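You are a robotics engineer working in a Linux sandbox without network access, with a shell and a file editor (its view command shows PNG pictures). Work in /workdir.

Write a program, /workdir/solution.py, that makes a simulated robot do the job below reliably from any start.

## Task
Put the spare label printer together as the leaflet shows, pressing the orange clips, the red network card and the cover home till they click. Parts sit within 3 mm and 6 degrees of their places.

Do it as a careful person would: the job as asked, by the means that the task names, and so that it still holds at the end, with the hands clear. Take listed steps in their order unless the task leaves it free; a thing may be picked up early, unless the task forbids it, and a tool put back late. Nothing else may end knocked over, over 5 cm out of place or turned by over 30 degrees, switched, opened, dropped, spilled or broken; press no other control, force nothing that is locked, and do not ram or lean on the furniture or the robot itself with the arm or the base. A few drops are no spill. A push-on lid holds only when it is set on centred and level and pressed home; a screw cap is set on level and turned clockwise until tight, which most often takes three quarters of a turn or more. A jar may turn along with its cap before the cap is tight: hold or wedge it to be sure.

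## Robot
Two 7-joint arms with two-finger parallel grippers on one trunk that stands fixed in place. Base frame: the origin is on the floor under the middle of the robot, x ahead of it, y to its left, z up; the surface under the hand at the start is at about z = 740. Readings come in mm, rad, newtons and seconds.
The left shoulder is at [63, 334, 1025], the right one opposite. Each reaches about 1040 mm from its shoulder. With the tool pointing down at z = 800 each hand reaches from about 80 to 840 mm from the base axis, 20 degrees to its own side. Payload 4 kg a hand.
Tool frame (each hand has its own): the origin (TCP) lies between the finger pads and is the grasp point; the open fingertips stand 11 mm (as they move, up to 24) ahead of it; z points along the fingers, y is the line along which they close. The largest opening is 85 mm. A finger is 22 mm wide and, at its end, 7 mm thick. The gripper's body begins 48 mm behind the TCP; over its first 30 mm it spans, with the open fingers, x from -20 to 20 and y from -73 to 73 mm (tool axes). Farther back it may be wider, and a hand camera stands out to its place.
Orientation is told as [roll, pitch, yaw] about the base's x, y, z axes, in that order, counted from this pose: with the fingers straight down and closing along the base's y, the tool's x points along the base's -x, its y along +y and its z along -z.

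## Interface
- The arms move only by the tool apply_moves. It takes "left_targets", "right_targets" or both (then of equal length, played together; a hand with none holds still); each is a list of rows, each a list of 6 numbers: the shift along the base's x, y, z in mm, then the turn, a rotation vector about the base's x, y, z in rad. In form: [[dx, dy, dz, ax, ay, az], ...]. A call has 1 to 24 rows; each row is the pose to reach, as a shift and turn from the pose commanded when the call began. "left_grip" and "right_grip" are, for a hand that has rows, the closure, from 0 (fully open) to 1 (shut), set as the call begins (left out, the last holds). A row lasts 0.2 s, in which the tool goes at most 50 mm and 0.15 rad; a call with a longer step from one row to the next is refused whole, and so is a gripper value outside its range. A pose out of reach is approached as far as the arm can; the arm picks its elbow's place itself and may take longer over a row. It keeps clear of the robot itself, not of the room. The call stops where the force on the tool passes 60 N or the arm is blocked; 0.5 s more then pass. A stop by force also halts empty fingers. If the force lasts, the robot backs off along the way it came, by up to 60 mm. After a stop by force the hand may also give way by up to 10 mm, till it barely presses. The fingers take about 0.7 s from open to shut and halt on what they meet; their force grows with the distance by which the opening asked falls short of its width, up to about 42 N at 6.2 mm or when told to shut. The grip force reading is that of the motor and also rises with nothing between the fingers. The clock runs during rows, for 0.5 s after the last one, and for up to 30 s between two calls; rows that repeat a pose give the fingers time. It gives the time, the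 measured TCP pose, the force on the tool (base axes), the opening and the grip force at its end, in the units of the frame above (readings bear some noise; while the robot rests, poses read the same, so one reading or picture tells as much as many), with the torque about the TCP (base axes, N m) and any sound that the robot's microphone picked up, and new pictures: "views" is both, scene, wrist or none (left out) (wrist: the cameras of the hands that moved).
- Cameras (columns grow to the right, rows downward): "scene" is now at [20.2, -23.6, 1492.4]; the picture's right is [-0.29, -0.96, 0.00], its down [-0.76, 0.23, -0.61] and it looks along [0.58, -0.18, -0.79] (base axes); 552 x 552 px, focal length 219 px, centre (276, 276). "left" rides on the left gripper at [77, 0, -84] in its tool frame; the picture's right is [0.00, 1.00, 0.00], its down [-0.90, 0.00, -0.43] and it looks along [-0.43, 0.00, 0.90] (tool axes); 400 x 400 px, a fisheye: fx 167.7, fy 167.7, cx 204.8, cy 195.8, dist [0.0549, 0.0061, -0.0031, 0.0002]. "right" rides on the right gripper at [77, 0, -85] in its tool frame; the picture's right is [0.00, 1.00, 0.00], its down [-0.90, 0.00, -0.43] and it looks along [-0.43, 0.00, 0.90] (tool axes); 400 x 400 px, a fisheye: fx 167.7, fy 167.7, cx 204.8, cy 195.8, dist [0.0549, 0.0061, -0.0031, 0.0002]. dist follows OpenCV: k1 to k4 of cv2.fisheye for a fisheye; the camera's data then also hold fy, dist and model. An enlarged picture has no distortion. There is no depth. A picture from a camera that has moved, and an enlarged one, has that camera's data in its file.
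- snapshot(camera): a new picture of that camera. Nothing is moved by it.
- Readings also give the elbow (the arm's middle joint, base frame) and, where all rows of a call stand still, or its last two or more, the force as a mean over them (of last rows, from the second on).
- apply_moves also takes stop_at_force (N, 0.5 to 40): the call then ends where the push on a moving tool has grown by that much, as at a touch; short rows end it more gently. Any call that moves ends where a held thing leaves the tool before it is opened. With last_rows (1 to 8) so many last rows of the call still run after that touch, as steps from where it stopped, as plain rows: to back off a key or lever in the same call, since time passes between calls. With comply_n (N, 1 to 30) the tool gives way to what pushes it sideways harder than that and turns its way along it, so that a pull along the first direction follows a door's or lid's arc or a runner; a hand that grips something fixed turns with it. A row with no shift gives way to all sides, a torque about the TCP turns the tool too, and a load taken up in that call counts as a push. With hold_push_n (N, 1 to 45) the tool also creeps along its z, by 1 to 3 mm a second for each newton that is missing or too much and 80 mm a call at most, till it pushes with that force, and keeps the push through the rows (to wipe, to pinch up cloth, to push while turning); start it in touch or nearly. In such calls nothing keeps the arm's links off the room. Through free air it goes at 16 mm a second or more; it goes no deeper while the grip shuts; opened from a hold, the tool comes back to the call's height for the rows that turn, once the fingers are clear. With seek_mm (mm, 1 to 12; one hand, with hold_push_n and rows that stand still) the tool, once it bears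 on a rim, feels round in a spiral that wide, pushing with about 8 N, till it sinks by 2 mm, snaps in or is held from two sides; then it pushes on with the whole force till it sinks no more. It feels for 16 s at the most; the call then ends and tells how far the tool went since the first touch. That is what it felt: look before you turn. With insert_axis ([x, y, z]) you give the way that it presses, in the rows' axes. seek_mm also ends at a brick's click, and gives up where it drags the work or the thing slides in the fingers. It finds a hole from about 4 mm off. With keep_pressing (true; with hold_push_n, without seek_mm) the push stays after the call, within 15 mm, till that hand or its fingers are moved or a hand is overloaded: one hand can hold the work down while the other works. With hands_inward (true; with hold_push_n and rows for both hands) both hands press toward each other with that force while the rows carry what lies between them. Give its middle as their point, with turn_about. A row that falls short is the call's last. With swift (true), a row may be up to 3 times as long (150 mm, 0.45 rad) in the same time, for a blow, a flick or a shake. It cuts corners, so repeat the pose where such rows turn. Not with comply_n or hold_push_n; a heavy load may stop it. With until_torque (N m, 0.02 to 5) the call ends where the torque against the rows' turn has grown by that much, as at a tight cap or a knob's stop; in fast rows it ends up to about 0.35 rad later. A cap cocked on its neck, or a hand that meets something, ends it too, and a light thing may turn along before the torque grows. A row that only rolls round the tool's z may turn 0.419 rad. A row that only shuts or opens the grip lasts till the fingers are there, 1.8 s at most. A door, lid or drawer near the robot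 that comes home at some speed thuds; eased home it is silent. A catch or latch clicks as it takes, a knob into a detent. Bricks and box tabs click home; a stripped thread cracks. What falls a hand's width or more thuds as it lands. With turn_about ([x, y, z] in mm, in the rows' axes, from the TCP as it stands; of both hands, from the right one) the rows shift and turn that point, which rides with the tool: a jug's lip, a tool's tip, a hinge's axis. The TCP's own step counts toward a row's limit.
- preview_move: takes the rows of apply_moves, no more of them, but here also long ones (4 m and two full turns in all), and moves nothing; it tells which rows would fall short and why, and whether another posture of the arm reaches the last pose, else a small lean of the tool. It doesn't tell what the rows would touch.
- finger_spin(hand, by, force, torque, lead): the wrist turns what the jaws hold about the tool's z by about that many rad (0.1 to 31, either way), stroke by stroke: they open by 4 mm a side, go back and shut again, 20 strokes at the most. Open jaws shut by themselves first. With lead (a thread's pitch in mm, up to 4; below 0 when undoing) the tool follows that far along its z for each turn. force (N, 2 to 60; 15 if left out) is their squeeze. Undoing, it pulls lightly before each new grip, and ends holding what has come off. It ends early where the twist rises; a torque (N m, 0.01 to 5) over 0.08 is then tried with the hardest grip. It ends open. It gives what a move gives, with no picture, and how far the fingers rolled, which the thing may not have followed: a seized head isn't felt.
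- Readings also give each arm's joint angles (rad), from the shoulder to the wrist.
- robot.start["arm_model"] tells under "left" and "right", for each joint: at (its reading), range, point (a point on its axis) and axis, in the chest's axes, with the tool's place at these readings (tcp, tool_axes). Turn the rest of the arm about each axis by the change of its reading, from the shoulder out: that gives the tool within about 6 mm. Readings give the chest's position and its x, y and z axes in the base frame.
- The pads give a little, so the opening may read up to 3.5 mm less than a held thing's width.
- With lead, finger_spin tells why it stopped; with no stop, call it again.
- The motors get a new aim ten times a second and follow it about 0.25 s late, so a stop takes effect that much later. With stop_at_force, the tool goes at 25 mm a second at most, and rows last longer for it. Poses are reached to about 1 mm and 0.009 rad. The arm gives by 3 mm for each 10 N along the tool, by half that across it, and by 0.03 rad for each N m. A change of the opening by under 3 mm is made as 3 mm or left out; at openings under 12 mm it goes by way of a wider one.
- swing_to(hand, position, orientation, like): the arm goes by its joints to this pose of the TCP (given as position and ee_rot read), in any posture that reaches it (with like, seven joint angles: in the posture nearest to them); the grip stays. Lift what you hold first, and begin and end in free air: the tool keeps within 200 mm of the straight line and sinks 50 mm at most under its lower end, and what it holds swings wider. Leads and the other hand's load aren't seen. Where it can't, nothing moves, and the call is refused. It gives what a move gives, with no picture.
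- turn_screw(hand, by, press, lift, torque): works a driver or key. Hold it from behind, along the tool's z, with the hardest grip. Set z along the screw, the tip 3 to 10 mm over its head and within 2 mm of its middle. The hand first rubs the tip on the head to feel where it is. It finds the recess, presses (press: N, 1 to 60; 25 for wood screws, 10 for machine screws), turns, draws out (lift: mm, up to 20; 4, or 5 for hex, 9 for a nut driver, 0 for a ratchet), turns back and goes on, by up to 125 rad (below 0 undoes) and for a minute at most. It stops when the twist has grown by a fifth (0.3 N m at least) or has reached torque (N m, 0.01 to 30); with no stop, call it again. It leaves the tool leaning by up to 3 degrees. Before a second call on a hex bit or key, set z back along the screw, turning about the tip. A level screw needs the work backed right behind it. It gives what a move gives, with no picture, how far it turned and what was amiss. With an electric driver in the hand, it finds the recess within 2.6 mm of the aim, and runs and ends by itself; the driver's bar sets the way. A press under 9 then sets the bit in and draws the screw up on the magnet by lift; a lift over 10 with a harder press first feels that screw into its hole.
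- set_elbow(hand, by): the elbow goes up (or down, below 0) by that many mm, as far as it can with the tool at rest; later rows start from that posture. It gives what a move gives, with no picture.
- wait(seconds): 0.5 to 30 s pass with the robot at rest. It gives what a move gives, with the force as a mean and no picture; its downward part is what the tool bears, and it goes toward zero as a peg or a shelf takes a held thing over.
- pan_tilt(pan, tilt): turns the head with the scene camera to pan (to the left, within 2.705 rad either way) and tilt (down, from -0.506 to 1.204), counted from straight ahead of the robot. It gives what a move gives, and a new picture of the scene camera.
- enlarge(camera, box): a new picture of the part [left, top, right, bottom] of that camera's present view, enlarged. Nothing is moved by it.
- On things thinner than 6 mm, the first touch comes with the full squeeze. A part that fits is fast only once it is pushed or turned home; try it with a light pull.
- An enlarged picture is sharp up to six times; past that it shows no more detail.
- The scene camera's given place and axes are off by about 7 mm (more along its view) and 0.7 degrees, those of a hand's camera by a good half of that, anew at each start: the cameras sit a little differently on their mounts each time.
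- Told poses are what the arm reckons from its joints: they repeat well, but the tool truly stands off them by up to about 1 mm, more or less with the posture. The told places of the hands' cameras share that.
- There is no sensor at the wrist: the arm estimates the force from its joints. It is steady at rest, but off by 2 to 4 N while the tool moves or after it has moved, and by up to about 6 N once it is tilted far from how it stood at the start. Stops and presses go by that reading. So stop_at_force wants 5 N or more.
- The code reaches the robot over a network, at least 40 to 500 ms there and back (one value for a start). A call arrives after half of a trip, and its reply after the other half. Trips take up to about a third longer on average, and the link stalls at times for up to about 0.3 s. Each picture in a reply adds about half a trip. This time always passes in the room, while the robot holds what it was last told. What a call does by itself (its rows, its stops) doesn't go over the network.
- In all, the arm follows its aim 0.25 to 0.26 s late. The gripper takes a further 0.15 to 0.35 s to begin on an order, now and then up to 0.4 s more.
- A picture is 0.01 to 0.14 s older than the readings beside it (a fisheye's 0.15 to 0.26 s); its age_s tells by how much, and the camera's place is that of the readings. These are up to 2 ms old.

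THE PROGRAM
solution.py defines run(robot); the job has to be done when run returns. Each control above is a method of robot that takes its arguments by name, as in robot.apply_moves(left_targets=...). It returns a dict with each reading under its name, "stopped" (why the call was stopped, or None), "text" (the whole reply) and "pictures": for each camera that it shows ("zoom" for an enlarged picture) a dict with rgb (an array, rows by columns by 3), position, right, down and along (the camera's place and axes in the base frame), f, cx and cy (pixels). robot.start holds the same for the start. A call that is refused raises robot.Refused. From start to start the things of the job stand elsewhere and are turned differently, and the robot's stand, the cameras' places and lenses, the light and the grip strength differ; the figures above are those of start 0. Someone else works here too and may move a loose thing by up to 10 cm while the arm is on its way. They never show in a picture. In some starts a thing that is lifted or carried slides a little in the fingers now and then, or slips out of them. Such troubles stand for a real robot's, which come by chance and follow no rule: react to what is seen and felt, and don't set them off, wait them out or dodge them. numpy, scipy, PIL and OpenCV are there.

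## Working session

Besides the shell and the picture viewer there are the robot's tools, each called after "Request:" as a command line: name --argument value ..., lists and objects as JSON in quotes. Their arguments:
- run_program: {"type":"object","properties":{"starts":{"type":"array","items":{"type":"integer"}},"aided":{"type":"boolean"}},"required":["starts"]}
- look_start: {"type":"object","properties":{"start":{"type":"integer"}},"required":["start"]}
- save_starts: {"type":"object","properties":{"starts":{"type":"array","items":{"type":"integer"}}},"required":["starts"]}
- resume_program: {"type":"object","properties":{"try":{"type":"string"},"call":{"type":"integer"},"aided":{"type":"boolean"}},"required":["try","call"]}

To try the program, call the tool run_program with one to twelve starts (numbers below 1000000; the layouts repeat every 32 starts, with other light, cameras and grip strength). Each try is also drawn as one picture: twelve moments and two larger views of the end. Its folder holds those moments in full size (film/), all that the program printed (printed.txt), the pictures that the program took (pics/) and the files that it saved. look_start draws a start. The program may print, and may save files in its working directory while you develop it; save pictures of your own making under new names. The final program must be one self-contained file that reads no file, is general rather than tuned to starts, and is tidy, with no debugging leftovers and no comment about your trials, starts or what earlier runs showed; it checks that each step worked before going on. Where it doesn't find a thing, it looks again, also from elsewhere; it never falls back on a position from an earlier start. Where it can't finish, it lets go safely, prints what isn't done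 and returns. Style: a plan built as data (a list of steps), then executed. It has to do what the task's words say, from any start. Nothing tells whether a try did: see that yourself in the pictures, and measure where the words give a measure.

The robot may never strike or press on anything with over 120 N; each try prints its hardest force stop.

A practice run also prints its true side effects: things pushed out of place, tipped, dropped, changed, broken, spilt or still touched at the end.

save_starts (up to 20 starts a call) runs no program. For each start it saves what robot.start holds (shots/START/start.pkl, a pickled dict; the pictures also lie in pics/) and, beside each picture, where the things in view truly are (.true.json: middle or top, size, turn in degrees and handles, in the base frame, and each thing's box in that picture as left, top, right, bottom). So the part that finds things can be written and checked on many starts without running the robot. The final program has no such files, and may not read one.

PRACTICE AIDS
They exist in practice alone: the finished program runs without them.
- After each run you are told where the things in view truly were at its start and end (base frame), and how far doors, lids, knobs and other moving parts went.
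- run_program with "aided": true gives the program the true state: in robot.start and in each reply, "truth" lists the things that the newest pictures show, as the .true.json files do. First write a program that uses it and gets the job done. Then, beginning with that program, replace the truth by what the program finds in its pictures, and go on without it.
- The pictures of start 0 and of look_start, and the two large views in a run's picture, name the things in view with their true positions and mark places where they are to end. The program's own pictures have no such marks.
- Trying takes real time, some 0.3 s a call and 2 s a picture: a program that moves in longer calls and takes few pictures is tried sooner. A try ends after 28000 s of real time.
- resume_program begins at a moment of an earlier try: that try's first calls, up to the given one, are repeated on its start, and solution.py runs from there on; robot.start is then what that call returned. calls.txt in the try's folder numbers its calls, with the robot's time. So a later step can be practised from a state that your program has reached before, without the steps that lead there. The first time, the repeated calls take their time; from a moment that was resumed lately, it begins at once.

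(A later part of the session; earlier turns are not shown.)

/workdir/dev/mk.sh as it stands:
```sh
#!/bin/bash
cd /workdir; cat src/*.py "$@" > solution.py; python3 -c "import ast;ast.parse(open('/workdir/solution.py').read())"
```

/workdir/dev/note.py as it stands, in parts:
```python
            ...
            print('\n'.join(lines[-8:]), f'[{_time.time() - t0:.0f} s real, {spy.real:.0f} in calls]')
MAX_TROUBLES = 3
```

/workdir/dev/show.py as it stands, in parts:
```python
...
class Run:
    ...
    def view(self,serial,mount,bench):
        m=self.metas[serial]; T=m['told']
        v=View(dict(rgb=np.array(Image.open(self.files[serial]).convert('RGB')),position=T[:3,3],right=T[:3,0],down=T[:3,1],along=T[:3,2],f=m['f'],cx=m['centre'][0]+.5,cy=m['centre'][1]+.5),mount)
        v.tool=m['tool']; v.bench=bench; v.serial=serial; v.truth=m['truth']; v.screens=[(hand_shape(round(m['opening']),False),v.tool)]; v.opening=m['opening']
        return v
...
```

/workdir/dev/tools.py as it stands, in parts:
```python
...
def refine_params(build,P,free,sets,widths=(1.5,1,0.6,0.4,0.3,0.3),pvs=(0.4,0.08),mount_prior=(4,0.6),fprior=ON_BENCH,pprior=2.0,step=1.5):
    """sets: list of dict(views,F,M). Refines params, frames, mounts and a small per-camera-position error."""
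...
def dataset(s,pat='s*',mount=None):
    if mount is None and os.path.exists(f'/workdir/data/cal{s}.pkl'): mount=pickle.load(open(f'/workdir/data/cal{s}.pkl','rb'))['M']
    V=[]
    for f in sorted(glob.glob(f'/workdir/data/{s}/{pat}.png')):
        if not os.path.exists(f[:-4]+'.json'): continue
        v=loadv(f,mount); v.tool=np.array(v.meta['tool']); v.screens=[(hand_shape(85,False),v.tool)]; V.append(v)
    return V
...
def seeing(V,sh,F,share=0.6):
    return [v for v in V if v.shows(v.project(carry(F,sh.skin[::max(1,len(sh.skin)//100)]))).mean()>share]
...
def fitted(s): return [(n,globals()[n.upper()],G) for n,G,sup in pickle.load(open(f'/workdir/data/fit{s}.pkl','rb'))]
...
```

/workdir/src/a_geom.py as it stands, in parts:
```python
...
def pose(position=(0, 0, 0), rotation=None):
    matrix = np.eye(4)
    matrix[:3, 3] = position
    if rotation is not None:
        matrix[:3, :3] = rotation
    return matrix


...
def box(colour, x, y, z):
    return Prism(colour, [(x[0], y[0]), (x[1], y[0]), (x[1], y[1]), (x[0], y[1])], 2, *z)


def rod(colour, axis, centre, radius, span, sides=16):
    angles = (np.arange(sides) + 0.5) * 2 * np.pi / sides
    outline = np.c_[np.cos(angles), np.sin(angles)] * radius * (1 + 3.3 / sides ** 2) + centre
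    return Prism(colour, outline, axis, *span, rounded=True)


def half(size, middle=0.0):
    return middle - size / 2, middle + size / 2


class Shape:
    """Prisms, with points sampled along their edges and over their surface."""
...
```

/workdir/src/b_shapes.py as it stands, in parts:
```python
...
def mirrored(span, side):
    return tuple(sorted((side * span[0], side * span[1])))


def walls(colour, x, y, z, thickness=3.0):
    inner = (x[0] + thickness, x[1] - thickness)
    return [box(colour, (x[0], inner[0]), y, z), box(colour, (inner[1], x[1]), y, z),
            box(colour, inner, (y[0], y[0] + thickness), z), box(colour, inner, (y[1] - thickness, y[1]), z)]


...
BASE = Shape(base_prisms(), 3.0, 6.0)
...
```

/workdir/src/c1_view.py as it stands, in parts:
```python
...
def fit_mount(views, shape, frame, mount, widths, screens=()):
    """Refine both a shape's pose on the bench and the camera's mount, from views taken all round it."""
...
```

```bash
cd /workdir; export OMP_NUM_THREADS=1 OPENBLAS_NUM_THREADS=1; ls data/3 | tr '\n' ' ' | cut -c1-600; cat > /tmp/bf.py <<'E'
__name__='x'
exec(open('/workdir/dev/show.py').read())
def build(P):
    globals().update(P)
    prisms = [box("grey", half(100), half(140), (0, z0)),
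              box("grey", half(BW), half(BL), (z0, fz)),
              box("grey", half(2*wi), (wy, BL/2), (fz, wz)),
              box("grey", half(2*lx), (wy, ly), (wz, lz)),
              box("grey", half(2*sx), (-BL/2, fy), (fz, fwz)),
              rod("green", 2, (bux, buy), bur, (bz, buz), 20),
              rod("yellow", 0, (ny, nz), nr, (nx0, nx1)),
              box("dark", (-wi, nx0), (my0, my1), (fz, mz)),
              *walls("dark", half(cw, -62), half(cl, 50), (fz, cz),wt),
              *walls("dark", half(bw, 62), half(bl, 50), (fz, bh),wt)]
    for side in (-1, 1):
        fork = half(fw, 46 * side)
        prisms += [box("grey", mirrored((wi, BW/2), side), (by, BL/2), (fz, wz)),
                   box("grey", mirrored((wi, lx), side), (lyf, wy), (wz, lz)),
                   box("grey", mirrored((bx, BW/2), side), (-BL/2, by), (fz, bz)),
                   box("grey", mirrored((sx, bx), side), (-BL/2, sy0), (fz, sz)),
                   box("grey", mirrored((sx, bx), side), (sy1, by), (fz, sz)),
                   box("dark", fork, (f0, f1), (fz, fh)),
                   box("dark", fork, (f1, f2), (fz, fs)),
                   box("dark", fork, (f2, f3), (fz, fh)),
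                   rod("dark", 2, (px * side, py), pr, (fz, ph), 12),
                   rod("steel", 2, (px * side, py), pr2, (ph, ph2), 8),
                   rod("dark", 0, (50 + ry * side, rz), rr, half(49.6), 12),
                   *walls("dark", half(gw, gx * side), half(gl, 50), (fz, gz),wt)]
    return prisms
P=dict(z0=3.6,BW=168,BL=208,fz=12,wi=76,wy=96,wz=43,lx=80,ly=99.7,lz=50.4,sx=36,fy=-97.8,fwz=23.2,bux=65.1,buy=-92.2,bur=7.3,bz=42,buz=44.5,ny=-37.6,nz=31.5,nr=7,nx0=-65.6,nx1=-60.5,my0=-42.7,my1=-30.2,mz=37,
 cw=19.2,cl=43.2,cz=29.2,bw=25.3,bl=57.3,bh=35.2,wt=3,fw=13.9,by=-79.3,lyf=-75.5,bx=44.8,sy0=-97.6,sy1=-86.3,sz=29.2,f0=-65,f1=-57.55,f2=-50.7,f3=-43.2,fh=44.3,fs=28.5,px=33,py=-20,pr=5.8,ph=40,pr2=2.45,ph2=54,ry=22,rz=25.8,rr=4.8,gw=23.2,gx=36.5,gl=67.3,gz=20.2)
up=float(sys.argv[1])
for k in 'wz lz fwz bz buz nz mz cz bh sz fh fs ph ph2 rz gz'.split(): P[k]+=up
sets=[]
for name in ('019_start0','019_start2'):
    r=Run(name); c=r.cases[1]; F=c['after'][0][1]; M=c['mount_after']@pose([0,0,-up])
    V=[r.view(m['serial'],M,c['bench']) for m in c['views']]; sets.append(dict(views=seeing(V,BASE,F,0.5),F=F,M=M))
for s in (3,5,8,11,12,14):
    V=dataset(s,'*'); F=[G for n,sh,G in fitted(s) if n=='base'][0]; F[2,3]=740; V=seeing(V,BASE,F,0.5)
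    F,M,sup=fit_mount(V,Shape(build(P),3,6),F,V[0].mount,(2,1,.5,.4)); sets.append(dict(views=V,F=F,M=M))
print([len(s['views']) for s in sets])
P=refine_params(build,P,[k for k in P if k not in('wz','BW','BL')],sets,widths=(1,.6,.4,.4,.3),step=2.0)
E
time python3 /tmp/bf.py 1.0
```

```text
b0.json b0.png b1.json b1.png b2.json b2.png b3.json b3.png calls.txt f00.json f00.png f01.json f01.png f20.json f20.png f21.json f21.png film film.png g20.json g20.png g50.json g50.png l0.json l0.png l1.json l1.png pics printed.txt s000.json s000.png s001.json s001.png s010.json s010.png s011.json s011.png s020.json s020.png s021.json s021.png s030.json s030.png s031.json s031.png s040.json s040.png s041.json s041.png s050.json s050.png s051.json s051.png s060.json s060.png s061.json s061.png s070.json s070.png s071.json s071.png s080.json s080.png s081.json s081.png s090.json s090.png s091.j
[8, 8, 9, 10, 10, 9, 11, 10]
1 support 0.756
0.6 support 0.682
0.4 support 0.674
0.4 support 0.674
0.3 support 0.674
z0=5.43, fz=13.24, wi=76.18, wy=96.14, lx=80.08, ly=99.74, lz=50.85, sx=36.06, fy=-97.93, fwz=24.40, bux=65.26, buy=-92.25, bur=7.41, bz=43.36, buz=44.77, ny=-37.67, nz=32.49, nr=6.88, nx0=-65.60, nx1=-60.68, my0=-42.87, my1=-30.45, mz=38.94, cw=19.19, cl=43.42, cz=29.97, bw=25.47, bl=57.24, bh=36.27, wt=2.88, fw=13.69, by=-79.46, lyf=-75.41, bx=44.90, sy0=-97.98, sy1=-86.30, sz=30.21, f0=-64.96, f1=-57.61, f2=-50.68, f3=-43.25, fh=45.77, fs=29.72, px=33.00, py=-20.13, pr=5.61, ph=41.49, pr2=2.31, ph2=51.91, ry=22.02, rz=26.62, rr=4.88, gw=23.09, gx=36.60, gl=67.16, gz=21.19
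[ 616.27 -301.3   740.01] rot [  0.    -0.   -88.86] | [-0.18  0.35  1.79] rot [0.12 0.33 0.06] | err rms [0.16 0.13 0.1  0.02 0.03 0.03]
[ 602.45 -287.39  740.  ] rot [-1.000e-02  1.000e-02 -9.118e+01] | [-3.23 -2.59  8.32] rot [ 0.25  0.24 -0.36] | err rms [0.28 0.2  0.12 0.02 0.04 0.03]
[ 637.85 -377.56  740.  ] rot [-2.00e-02 -2.00e-02 -9.17e+01] | [ 1.58 -3.64  4.57] rot [ 0.12 -0.12  0.05] | err rms [0.16 0.2  0.34 0.04 0.03 0.05]
[ 636.56 -326.33  740.  ] rot [ 2.000e-02  0.000e+00 -8.662e+01] | [ 0.96  0.04 -4.9 ] rot [-0.    0.3   0.13] | err rms [0.25 0.28 0.48 0.04 0.03 0.03]
[ 658.35 -314.97  740.  ] rot [ 0.01 -0.02 -2.78] | [-2.86 -3.45  1.64] rot [-0.76  0.    0.29] | err rms [0.24 0.17 0.24 0.03 0.03 0.04]
[ 602.59 -320.69  740.  ] rot [ 1.000e-02  1.000e-02 -9.002e+01] | [-2.32 -2.42 -1.4 ] rot [-0.41  0.07  0.  ] | err rms [0.11 0.15 0.18 0.04 0.03 0.03]
[ 513.47 -358.49  740.  ] rot [ 0.02  0.01 -1.15] | [-0.35 -1.04  0.01] rot [-0.22 -0.29  0.33] | err rms [0.4  0.23 0.35 0.04 0.06 0.04]
[ 601.52 -374.84  740.  ] rot [0.000e+00 3.000e-02 1.011e+02] | [-1.25 -0.71 -0.66] rot [ 0.23 -0.12 -0.11] | err rms [0.22 0.18 0.15 0.03 0.05 0.05]
real	1m51.323s
user	1m48.308s
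sys	0m1.309s
```

```bash
cd /workdir; sed -i 's/^MAX_TROUBLES = 3/MAX_TROUBLES = 4/' dev/note.py; dev/mk.sh dev/note.py; cat > dev/log.sh <<'E'
#!/bin/bash
# short log: only the lines worth a look
cut -c1-${2:-150} /workdir/runs/$1/log.txt | awk '
/ round base | base base /{ if ($4>0.5) next }
/ load /{ if ($3>0.52 && $7==$3) next }
/ sight /{ if ($4>0.55) next }
/ check /{ if ($5>0.55) next }
/  find /{ if (!t) { gsub(/[\[\],]/,"",$3); if ($3>0.4) next } }
/ survey:/{ t=1 }
/apply_moves.*snap None/{ next }
{ sub(/ 0.00 d /," d "); gsub(/ +/," "); print }'
E
chmod +x dev/log.sh
```

```text
(no output)
```

Request:
run_program --starts '[1,3,4,5,6,7]' --aided true

```text
start 1: the program ran to its end; ended at 1758 s after 1057 calls; force stops 0; side effects: none; picture: runs/020_start1/film.png
truly, at the start (base frame, mm): spare printer base middle [654.0, -310.0, 767.0], turned -104.0 degrees; platen roller middle [566.0, -99.0, 757.0], turned 6.0 degrees; print head middle [392.0, -341.0, 751.0], turned -39.0 degrees; peel bar middle [467.0, 26.0, 754.0], turned -89.0 degrees; narrow label roll middle [741.0, -85.0, 777.0], turned 6.0 degrees; roll guide middle [647.0, 89.0, 767.0], turned -128.0 degrees; roll guide middle [409.0, -61.0, 767.0], turned -138.0 degrees; battery pack middle [489.0, -542.0, 768.0], turned -132.0 degrees; bearing clip middle [497.0, -332.0, 748.0], turned -178.0 degrees; bearing clip middle [614.0, -454.0, 748.0], turned 16.0 degrees; network card middle [457.0, 118.0, 746.0], turned -134.0 degrees; spare printer cover middle [704.0, -659.0, 771.0], turned 96.0 degrees; thumb nut middle [515.0, 178.0, 748.0], turned 90.0 degrees; thumb nut middle [573.0, 178.0, 748.0], turned 90.0 degrees; thumb nut middle [515.0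, 238.0, 748.0], turned 90.0 degrees
truly, at the end (base frame, mm): spare printer base middle [655.0, -310.0, 767.0], turned -104.0 degrees; platen roller middle [603.0, -295.0, 772.0], turned -14.0 degrees; print head middle [619.0, -302.0, 791.0], turned -104.0 degrees; peel bar middle [566.0, -289.0, 766.0], turned 76.0 degrees; narrow label roll middle [703.0, -323.0, 792.0], turned 166.0 degrees; roll guide middle [695.0, -358.0, 779.0], turned -105.0 degrees; roll guide middle [713.0, -287.0, 779.0], turned 76.0 degrees; battery pack middle [688.0, -382.0, 780.0], turned 76.0 degrees; bearing clip middle [613.0, -253.0, 789.0], turned -104.0 degrees; bearing clip middle [591.0, -342.0, 789.0], turned 75.0 degrees; network card middle [718.0, -262.0, 778.0], turned 76.0 degrees; spare printer cover middle [667.0, -313.0, 816.0], turned 76.0 degrees; leaflet middle [919.0, -320.0, 873.0], turned -90.0 degrees; parts board middle [666.0, -92.0, 746.0], turned -84.0 degrees; thumb nut middle [515.0, 238.0, 748.0], turned 90.0 degrees; guide rail middle [640.0, 355.0, 756.0], turned 0.0 degrees
print head: the head slipped out of the fingers
print head: the head slipped out of the fingers
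network card: the card slipped out of the fingers
battery: the battery slipped out of the fingers
The printer is put together.
(cut) [1319 s real, 668 in calls]

start 3: the program ran to its end; ended at 1357 s after 766 calls; force stops 0; side effects: none; picture: runs/020_start3/film.png
truly, at the start (base frame, mm): spare printer base middle [639.0, -377.0, 767.0], turned -92.0 degrees; platen roller middle [561.0, -84.0, 757.0], turned -22.0 degrees; print head middle [713.0, -42.0, 757.0], turned -115.0 degrees; peel bar middle [466.0, -337.0, 754.0], turned -27.0 degrees; narrow label roll middle [723.0, -152.0, 777.0], turned -22.0 degrees; roll guide middle [661.0, 112.0, 767.0], turned -111.0 degrees; roll guide middle [414.0, 11.0, 767.0], turned 12.0 degrees; battery pack middle [599.0, -701.0, 768.0], turned -166.0 degrees; bearing clip middle [530.0, -679.0, 748.0], turned 47.0 degrees; bearing clip middle [535.0, -531.0, 748.0], turned -108.0 degrees; network card middle [547.0, 66.0, 746.0], turned 118.0 degrees; spare printer cover middle [692.0, -565.0, 771.0], turned -91.0 degrees; thumb nut middle [515.0, 128.0, 748.0], turned 90.0 degrees; parts board middle [653.0, -124.0, 746.0], turned -112.0 degrees; thumb nut middle [573.0, 128.0, 748.0], turned 90.0 degrees; thumb nut middle [515.0, 188.0, 748.0], turned 90.0 degrees
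truly, at the end (base frame, mm): spare printer base middle [639.0, -377.0, 767.0], turned -92.0 degrees; platen roller middle [585.0, -373.0, 772.0], turned -1.0 degrees; print head middle [602.0, -376.0, 791.0], turned -92.0 degrees; peel bar middle [547.0, -374.0, 766.0], turned 88.0 degrees; narrow label roll middle [689.0, -378.0, 792.0], turned 178.0 degrees; roll guide middle [689.0, -414.0, 779.0], turned -91.0 degrees; roll guide middle [690.0, -341.0, 779.0], turned 88.0 degrees; battery pack middle [687.0, -440.0, 780.0], turned 89.0 degrees; bearing clip middle [584.0, -421.0, 789.0], turned 88.0 degrees; bearing clip middle [587.0, -329.0, 789.0], turned -92.0 degrees; network card middle [691.0, -316.0, 778.0], turned 88.0 degrees; spare printer cover middle [652.0, -377.0, 816.0], turned 88.0 degrees; guide rail middle [640.0, 305.0, 756.0], turned 0.0 degrees; thumb nut middle [515.0, 188.0, 748.0], turned 90.0 degrees; guide rail middle [640.0, 253.0, 756.0], turned 0.0 degrees; thumb nut middle [573.0, 188.0, 748.0], turned 90.0 degrees
left clip: the fingers shut to 0 mm on the clip
The printer is put together. [1167 s real, 525 in calls]

start 4: the program ran to its end; ended at 1569 s after 826 calls; force stops 0; side effects: none; picture: runs/020_start4/film.png
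truly, at the start (base frame, mm): spare printer base middle [692.0, -316.0, 767.0], turned -83.0 degrees; platen roller middle [609.0, -116.0, 757.0], turned 7.0 degrees; print head middle [665.0, -38.0, 759.0], turned -174.0 degrees; peel bar middle [603.0, 88.0, 754.0], turned 97.0 degrees; narrow label roll middle [784.0, -97.0, 777.0], turned 7.0 degrees; roll guide middle [390.0, 0.0, 767.0], turned 142.0 degrees; roll guide middle [705.0, 78.0, 767.0], turned -60.0 degrees; battery pack middle [411.0, -629.0, 768.0], turned -163.0 degrees; bearing clip middle [477.0, -161.0, 748.0], turned -124.0 degrees; bearing clip middle [624.0, -473.0, 748.0], turned 77.0 degrees; network card middle [453.0, -74.0, 746.0], turned 159.0 degrees; spare printer cover middle [675.0, -625.0, 771.0], turned -71.0 degrees; thumb nut middle [565.0, 178.0, 748.0], turned 90.0 degrees; thumb nut middle [565.0, 238.0, 748.0], turned 90.0 degrees; thumb nut middle [623.0, 178.0, 748.0], turned 90.0 degrees; thumb nut middle [623.0, 238.0, 748.0], turned 90.0 degrees
truly, at the end (base frame, mm): spare printer base middle [692.0, -316.0, 767.0], turned -83.0 degrees; platen roller middle [638.0, -320.0, 772.0], turned 7.0 degrees; print head middle [655.0, -320.0, 791.0], turned -83.0 degrees; peel bar middle [601.0, -327.0, 766.0], turned -83.0 degrees; narrow label roll middle [741.0, -309.0, 792.0], turned -173.0 degrees; roll guide middle [737.0, -273.0, 779.0], turned 98.0 degrees; roll guide middle [350.0, 50.0, 748.0], turned 60.0 degrees; battery pack middle [411.0, -629.0, 768.0], turned -163.0 degrees; bearing clip middle [632.0, -277.0, 789.0], turned -82.0 degrees; bearing clip middle [644.0, -368.0, 789.0], turned 98.0 degrees; network card middle [453.0, -74.0, 746.0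], turned 159.0 degrees; spare printer cover middle [675.0, -625.0, 771.0], turned -71.0 degrees; thumb nut middle [565.0, 238.0, 748.0], turned 90.0 degrees; thumb nut middle [623.0, 238.0, 748.0], turned 90.0 degrees; thumb nut middle [565.0, 178.0, 748.0], turned 90.0 degrees; guide rail middle [690.0, 355.0, 756.0], turned 0.0 degrees
right guide: the guide slipped out of the fingers
Not done: right guide, network card, battery, cover [1206 s real, 578 in calls]

start 5: the program ran to its end; ended at 1316 s after 682 calls; force stops 0; side effects: none; picture: runs/020_start5/film.png
truly, at the start (base frame, mm): spare printer base middle [637.0, -326.0, 767.0], turned -87.0 degrees; platen roller middle [574.0, -124.0, 757.0], turned -2.0 degrees; print head middle [402.0, -332.0, 751.0], turned 124.0 degrees; peel bar middle [446.0, -99.0, 754.0], turned 134.0 degrees; narrow label roll middle [749.0, -133.0, 777.0], turned -2.0 degrees; roll guide middle [802.0, -9.0, 767.0], turned 111.0 degrees; roll guide middle [689.0, 2.0, 767.0], turned 172.0 degrees; battery pack middle [532.0, -537.0, 768.0], turned -156.0 degrees; bearing clip middle [418.0, -613.0, 748.0], turned -87.0 degrees; bearing clip middle [479.0, -367.0, 748.0], turned -108.0 degrees; network card middle [862.0, -69.0, 746.0], turned -22.0 degrees; spare printer cover middle [677.0, -557.0, 771.0], turned -104.0 degrees; thumb nut middle [515.0, 178.0, 748.0], turned 90.0 degrees; thumb nut middle [573.0, 178.0, 748.0], turned 90.0 degrees; thumb nut middle [515.0, 238.0, 748.0], turned 90.0 degrees
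truly, at the end (base frame, mm): spare printer base middle [637.0, -326.0, 767.0], turned -87.0 degrees; platen roller middle [583.0, -327.0, 772.0], turned 4.0 degrees; print head middle [600.0, -328.0, 791.0], turned -87.0 degrees; peel bar middle [545.0, -331.0, 766.0], turned -87.0 degrees; narrow label roll middle [687.0, -323.0, 792.0], turned -177.0 degrees; roll guide middle [690.0, -359.0, 779.0], turned -86.0 degrees; roll guide middle [684.0, -287.0, 779.0], turned 93.0 degrees; battery pack middle [691.0, -385.0, 780.0], turned 94.0 degrees; bearing clip middle [586.0, -375.0, 789.0], turned 93.0 degrees; bearing clip middle [580.0, -283.0, 789.0], turned -87.0 degrees; network card middle [683.0, -261.0, 778.0], turned -86.0 degrees; spare printer cover middle [650.0, -325.0, 816.0], turned 93.0 degrees; thumb nut middle [515.0, 238.0, 748.0], turned 90.0 degrees; guide rail middle [640.0, 355.0, 756.0], turned 0.0 degrees; thumb nut middle [573.0, 238.0, 748.0], turned 90.0 degrees; guide rail middle [640.0, 303.0, 756.0], turned 0.0 degrees
The printer is put together. [1124 s real, 483 in calls]

start 6: the program ran to its end; ended at 1402 s after 699 calls; force stops 0; side effects: none; picture: runs/020_start6/film.png
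truly, at the start (base frame, mm): spare printer base middle [608.0, -343.0, 767.0], turned -161.0 degrees; platen roller middle [529.0, -102.0, 757.0], turned 0.0 degrees; print head middle [597.0, -65.0, 759.0], turned 108.0 degrees; peel bar middle [562.0, 49.0, 754.0], turned -125.0 degrees; narrow label roll middle [705.0, -105.0, 777.0], turned 0.0 degrees; roll guide middle [641.0, 103.0, 767.0], turned -174.0 degrees; roll guide middle [800.0, -67.0, 767.0], turned 48.0 degrees; battery pack middle [472.0, -525.0, 768.0], turned 15.0 degrees; bearing clip middle [533.0, -593.0, 748.0], turned 138.0 degrees; bearing clip middle [405.0, -321.0, 748.0], turned 53.0 degrees; network card middle [794.0, 23.0, 746.0], turned -160.0 degrees; spare printer cover middle [687.0, -608.0, 771.0], turned 3.0 degrees; thumb nut middle [515.0, 178.0, 748.0], turned 90.0 degrees; thumb nut middle [573.0, 178.0, 748.0], turned 90.0 degrees; parts board middle [630.0, -105.0, 746.0], turned -90.0 degrees; thumb nut middle [515.0, 238.0, 748.0], turned 90.0 degrees
truly, at the end (base frame, mm): spare printer base middle [608.0, -343.0, 767.0], turned -161.0 degrees; platen roller middle [593.0, -291.0, 772.0], turned -72.0 degrees; print head middle [596.0, -308.0, 791.0], turned -161.0 degrees; peel bar middle [579.0, -257.0, 766.0], turned -161.0 degrees; narrow label roll middle [624.0, -391.0, 792.0], turned -71.0 degrees; roll guide middle [589.0, -403.0, 779.0], turned -161.0 degrees; roll guide middle [659.0, -379.0, 779.0], turned 18.0 degrees; battery pack middle [565.0, -411.0, 780.0], turned -161.0 degrees; bearing clip middle [547.0, -307.0, 789.0], turned 19.0 degrees; bearing clip middle [634.0, -278.0, 789.0], turned 19.0 degrees; network card middle [682.0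, -371.0, 778.0], turned 18.0 degrees; spare printer cover middle [612.0, -355.0, 816.0], turned 19.0 degrees; thumb nut middle [515.0, 238.0, 748.0], turned 90.0 degrees; guide rail middle [640.0, 355.0, 756.0], turned 0.0 degrees; thumb nut middle [573.0, 238.0, 748.0], turned 90.0 degrees; guide rail middle [640.0, 303.0, 756.0], turned 0.0 degrees
The printer is put together. [1138 s real, 525 in calls]

start 7: the program ran to its end; ended at 1476 s after 722 calls; force stops 0; side effects: none; picture: runs/020_start7/film.png
truly, at the start (base frame, mm): spare printer base middle [627.0, -354.0, 767.0], turned -89.0 degrees; platen roller middle [536.0, -47.0, 757.0], turned -5.0 degrees; print head middle [370.0, -327.0, 751.0], turned 9.0 degrees; peel bar middle [664.0, 86.0, 754.0], turned -49.0 degrees; narrow label roll middle [711.0, -65.0, 777.0], turned -5.0 degrees; roll guide middle [313.0, -15.0, 767.0], turned 120.0 degrees; roll guide middle [478.0, 92.0, 767.0], turned 154.0 degrees; battery pack middle [420.0, -546.0, 768.0], turned -8.0 degrees; bearing clip middle [427.0, -193.0, 748.0], turned 159.0 degrees; bearing clip middle [465.0, -431.0, 748.0], turned 159.0 degrees; network card middle [827.0, 70.0, 746.0], turned 118.0 degrees; spare printer cover middle [659.0, -675.0, 771.0], turned -161.0 degrees; thumb nut middle [515.0, 178.0, 748.0], turned 90.0 degrees; thumb nut middle [573.0, 178.0, 748.0], turned 90.0 degrees; thumb nut middle [515.0, 238.0, 748.0], turned 90.0 degrees; parts board middle [636.0, -59.0, 746.0], turned -95.0 degrees
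truly, at the end (base frame, mm): spare printer base middle [627.0, -354.0, 767.0], turned -89.0 degrees; platen roller middle [573.0, -353.0, 772.0], turned 1.0 degrees; print head middle [591.0, -355.0, 791.0], turned -89.0 degrees; peel bar middle [536.0, -356.0, 766.0], turned 92.0 degrees; narrow label roll middle [677.0, -353.0, 792.0], turned 1.0 degrees; roll guide middle [679.0, -390.0, 779.0], turned -89.0 degrees; roll guide middle [677.0, -317.0, 779.0], turned 91.0 degrees; battery pack middle [679.0, -415.0, 780.0], turned -89.0 degrees; bearing clip middle [574.0, -401.0, 789.0], turned 91.0 degrees; bearing clip middle [573.0, -309.0, 789.0], turned 91.0 degrees; network card middle [676.0, -291.0, 778.0], turned -89.0 degrees; spare printer cover middle [640.0, -354.0, 816.0], turned 91.0 degrees; thumb nut middle [515.0, 238.0, 748.0], turned 90.0 degrees; guide rail middle [640.0, 355.0, 756.0], turned 0.0 degrees; thumb nut middle [573.0, 238.0, 748.0], turned 90.0 degrees; guide rail middle [640.0, 303.0, 756.0], turned 0.0 degrees
The printer is put together. [1170 s real, 523 in calls]
```

```bash
cd /workdir; dev/log.sh 020_start4 | tail -42; echo; dev/log.sh 020_start1 | grep -v " in [a-z]* d \[.\{0,12\}[-, ]0\.[0-9]\]"
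```

```text
 24 in clip d [-0.0, -0.8, 0.4] a [0.1, -0.2, 0.2]
 24 pressed snap clip d [0.6, -0.5, -0.7] a [-0.1, -0.1, 0.1]
print head direct right 2.7 16.0 (34, 26)
 32 in head d [-0.0, 0.1, -0.8] a [0.1, 0.0, -0.1]
peel bar direct right 2.0 10.0 (28, 20)
 34 sight bar 0.49 d [-0.6, -0.5, -0.0] a [-0.0, -0.0, -0.2]
 40 in bar d [0.1, 0.0, 2.2] a [0.1, 0.2, 0.3]
label roll direct right 2.1 52.0 (70, 62)
 48 in roll d [0.8, 0.2, 0.9] a [-0.1, 0.0, -0.1]
left guide direct right 5.9 60.0 (78, 65)
 56 in guide d [-0.1, -0.6, 0.5] a [0.0, -0.2, 0.1]
right guide via right 4.2 6.0 (24, 16)
 61 down guide d [0.6, 0.2, 0.5] a [-0.1, -0.2, 0.2]
right guide direct right 5.9 60.0 (78, 65)
 ! apply_moves 916.6 thud stopped in row 11 (right hand): the held thing left the tool; the commanded pose is now the measured one
right guide: the guide slipped out of the fingers
 65 calibrate base 0.61 d [0.0, 0.0, 0.0] a [0.0, -0.0, 0.0]
 find guide [0.11]
 find guide [0.6, 0.11]
 65 survey: [('guide', [479, 56, 748], [1.0, 0.0, -0.0])] 14 15767
right guide via right 21.7 54.0 (72, 64)
 68 load 0.47 0.56 0.64 guide 0.56 d [0.2, -0.2, 0.7] a [0.0, 0.2, 0.1]
 69 down guide d [0.3, -0.3, -0.2] a [0.1, 0.0, -0.2]
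right guide via right 21.5 54.0 (72, 64)
 73 down guide d [0.2, 0.1, 0.1] a [0.3, 0.2, 0.5]
right guide via right 21.5 54.0 (72, 64)
 77 down guide d [-0.3, 0.2, 0.8] a [0.0, -0.1, 0.3]
right guide via right 21.5 54.0 (72, 64)
 81 down guide d [0.2, -0.3, 0.6] a [0.0, 0.2, -0.0]
right guide via right 21.5 54.0 (72, 64)
 85 down guide d [0.2, -0.2, 0.4] a [0.2, -0.1, 0.3]
right guide via right 21.5 54.0 (72, 64)
 89 down guide d [0.2, -0.2, -0.3] a [0.1, -0.1, 0.1]
right guide via right 21.5 54.0 (72, 64)
 93 down guide d [-0.1, 0.1, 0.2] a [-0.1, -0.1, -0.1]
right guide via right 21.5 54.0 (72, 64)
 97 down guide d [-0.1, 0.1, 0.6] a [-0.1, -0.2, 0.2]
right guide via right 21.5 54.0 (72, 64)
 101 down guide d [-0.2, 0.4, 0.3] a [0.0, -0.1, 0.2]
right guide via right 21.5 54.0 (72, 64)
 105 down guide d [-0.2, -0.0, 0.1] a [0.3, -0.0, 0.1]
Not done: right guide, network card, battery, cover

 1 calibrate base 0.63 d [4.4, 0.4, 0.0] a [-0.0, 0.0, 0.0]
 1 survey: [] 14 20314
platen roller direct right 4.0 16.0 (34, 26)
left clip direct right 2.3 20.0 (38, 30)
 16 pressed snap clip d [-0.2, -0.5, -1.1] a [-0.3, -0.1, 0.2]
right clip direct right 2.3 20.0 (38, 30)
 23 load 0.55 0.72 0.78 clip 0.72 d [0.0, -0.2, 3.0] a [0.0, 0.1, -0.3]
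 24 pressed snap clip d [-0.2, -0.5, -1.4] a [-0.4, -0.3, -0.3]
print head direct right 3.1 16.0 (34, 26)
 ! apply_moves 404.9 None stopped in row 8 (right hand): the held thing left the tool; the commanded pose is now the measured one
print head: the head slipped out of the fingers
 29 calibrate base 0.62 d [0.0, -0.1, -0.0] a [0.0, 0.0, 0.0]
 find head [0.6]
 29 survey: [('head', [448, -329, 751], [0.0, -0.0, 1.0])] 14 19709
print head direct right 2.7 16.0 (34, 26)
 32 load 0.50 0.53 0.56 head 0.50 d [0.1, 0.0, 0.0] a [0.0, 0.1, 0.3]
 ! apply_moves 533.8 None stopped in row 4 (right hand): the held thing left the tool; the commanded pose is now the measured one
print head: the head slipped out of the fingers
 33 calibrate base 0.62 d [-0.1, 0.0, 0.0] a [0.0, 0.0, 0.0]
 find head [0.55]
 33 survey: [('head', [453, -312, 751], [0.0, -0.0, 1.0])] 14 19726
print head direct right 2.7 16.0 (34, 26)
peel bar direct right 2.0 10.0 (28, 20)
 42 sight bar 0.48 d [-0.7, -0.5, 0.0] a [-0.0, -0.0, -0.7]
 43 sight bar 0.55 d [0.1, 0.2, -0.0] a [-0.0, 0.0, 0.3]
label roll direct right 2.1 52.0 (70, 62)
left guide direct right 5.9 60.0 (78, 65)
 64 in guide d [-0.1, -0.0, 1.0] a [0.3, 0.2, -0.2]
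right guide direct right 6.8 60.0 (78, 65)
 69 load 0.47 0.77 0.87 guide 0.77 d [0.1, -0.0, 4.5] a [-0.0, 1.4, 0.1]
network card via right 8.7 36.0 (54, 46)
 76 load 0.52 0.57 0.77 card 0.77 d [-1.3, 0.0, 1.6] a [-0.0, 1.8, 0.2]
 ! apply_moves 1106.0 None stopped in row 5 (right hand): the held thing left the tool; the commanded pose is now the measured one
network card: the card slipped out of the fingers
 77 calibrate base 0.66 d [0.1, -0.0, -0.0] a [0.0, 0.0, 0.0]
 find card [0.66, 0.11]
 77 survey: [('card', [489, 60, 746], [1.0, -0.0, 0.0])] 14 20299
network card via right 8.7 52.0 (70, 62)
 81 load 0.55 0.72 0.89 card 0.72 d [0.1, -0.2, 2.1] a [0.0, 0.4, 0.1]
 81 down card d [-0.5, 0.3, 0.4] a [0.1, 0.0, 0.1]
network card via right 8.0 36.0 (54, 46)
 85 down card d [0.3, 0.5, 1.0] a [-0.1, 0.0, 0.3]
network card direct right 2.1 36.0 (54, 46)
 92 in card d [-0.1, 0.5, 7.3] a [0.0, 0.0, 0.2]
 93 load 0.48 0.68 0.84 card 0.68 d [0.0, -0.0, 2.9] a [0.0, -0.0, -0.1]
 95 load 0.68 0.74 0.84 card 0.74 d [-0.0, -0.2, 2.1] a [0.0, -0.2, -0.0]
 96 in card d [-0.3, -0.1, 1.8] a [-0.0, -0.1, 0.2]
 96 pressed snap card d [-0.1, 0.2, -2.3] a [0.1, -0.1, 0.2]
battery direct right 1.8 50.0 (68, 60)
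 ! apply_moves 1487.1 None stopped in row 17 (right hand): the held thing left the tool; the commanded pose is now the measured one
battery: the battery slipped out of the fingers
 101 calibrate base 0.65 d [0.1, 0.0, -0.0] a [0.0, 0.0, 0.0]
 find battery [0.44]
 101 survey: [('battery', [570, -494, 768], [0.0, 0.0, 1.0])] 14 19570
battery direct right 1.8 50.0 (68, 60)
cover direct right 4.2 54.0 (72, 64)
 116 in cover d [0.3, -0.3, 1.3] a [0.4, -0.1, 0.1]
 116 pressed snap cover d [0.0, -0.5, -0.5] a [-0.6, -0.1, 0.1]
The printer is put together.
```

```bash
cd /workdir; ls; wc -l src/*.py dev/*; ls runs 2>/dev/null | tail -30
```

```text
data
dev
pics
runs
shots
solution.py
src
start0
   201 src/a_geom.py
   110 src/b_shapes.py
   190 src/c1_view.py
    58 src/c2_kinds.py
   325 src/c3_sight.py
   155 src/d_arm.py
   178 src/e_plan.py
   232 src/f_cell.py
   265 src/g_work.py
   256 dev/base.pkl
   239 dev/base2.pkl
    36 dev/basefit.py
    56 dev/common.py
    14 dev/e1.py
    34 dev/e2.py
    21 dev/e3.py
    26 dev/e4.py
    32 dev/e5.py
    28 dev/e6.py
    31 dev/e7.py
    23 dev/e8.py
     9 dev/log.py
    11 dev/log.sh
     2 dev/mk.sh
    15 dev/mont.py
    80 dev/note.py
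    41 dev/partfit.py
    59 dev/show.py
     4 dev/sub.py
   148 dev/tools.py
  2879 total
012_start2
012_start3
013_start10
013_start11
013_start12
013_start13
013_start14
013_start15
013_start4
013_start5
013_start6
013_start7
013_start8
013_start9
014_start2
014_start7
015_start1
016_start1
017_start0
017_start2
018_start0
018_start2
019_start0
019_start2
020_start1
020_start3
020_start4
020_start5
020_start6
020_start7
```

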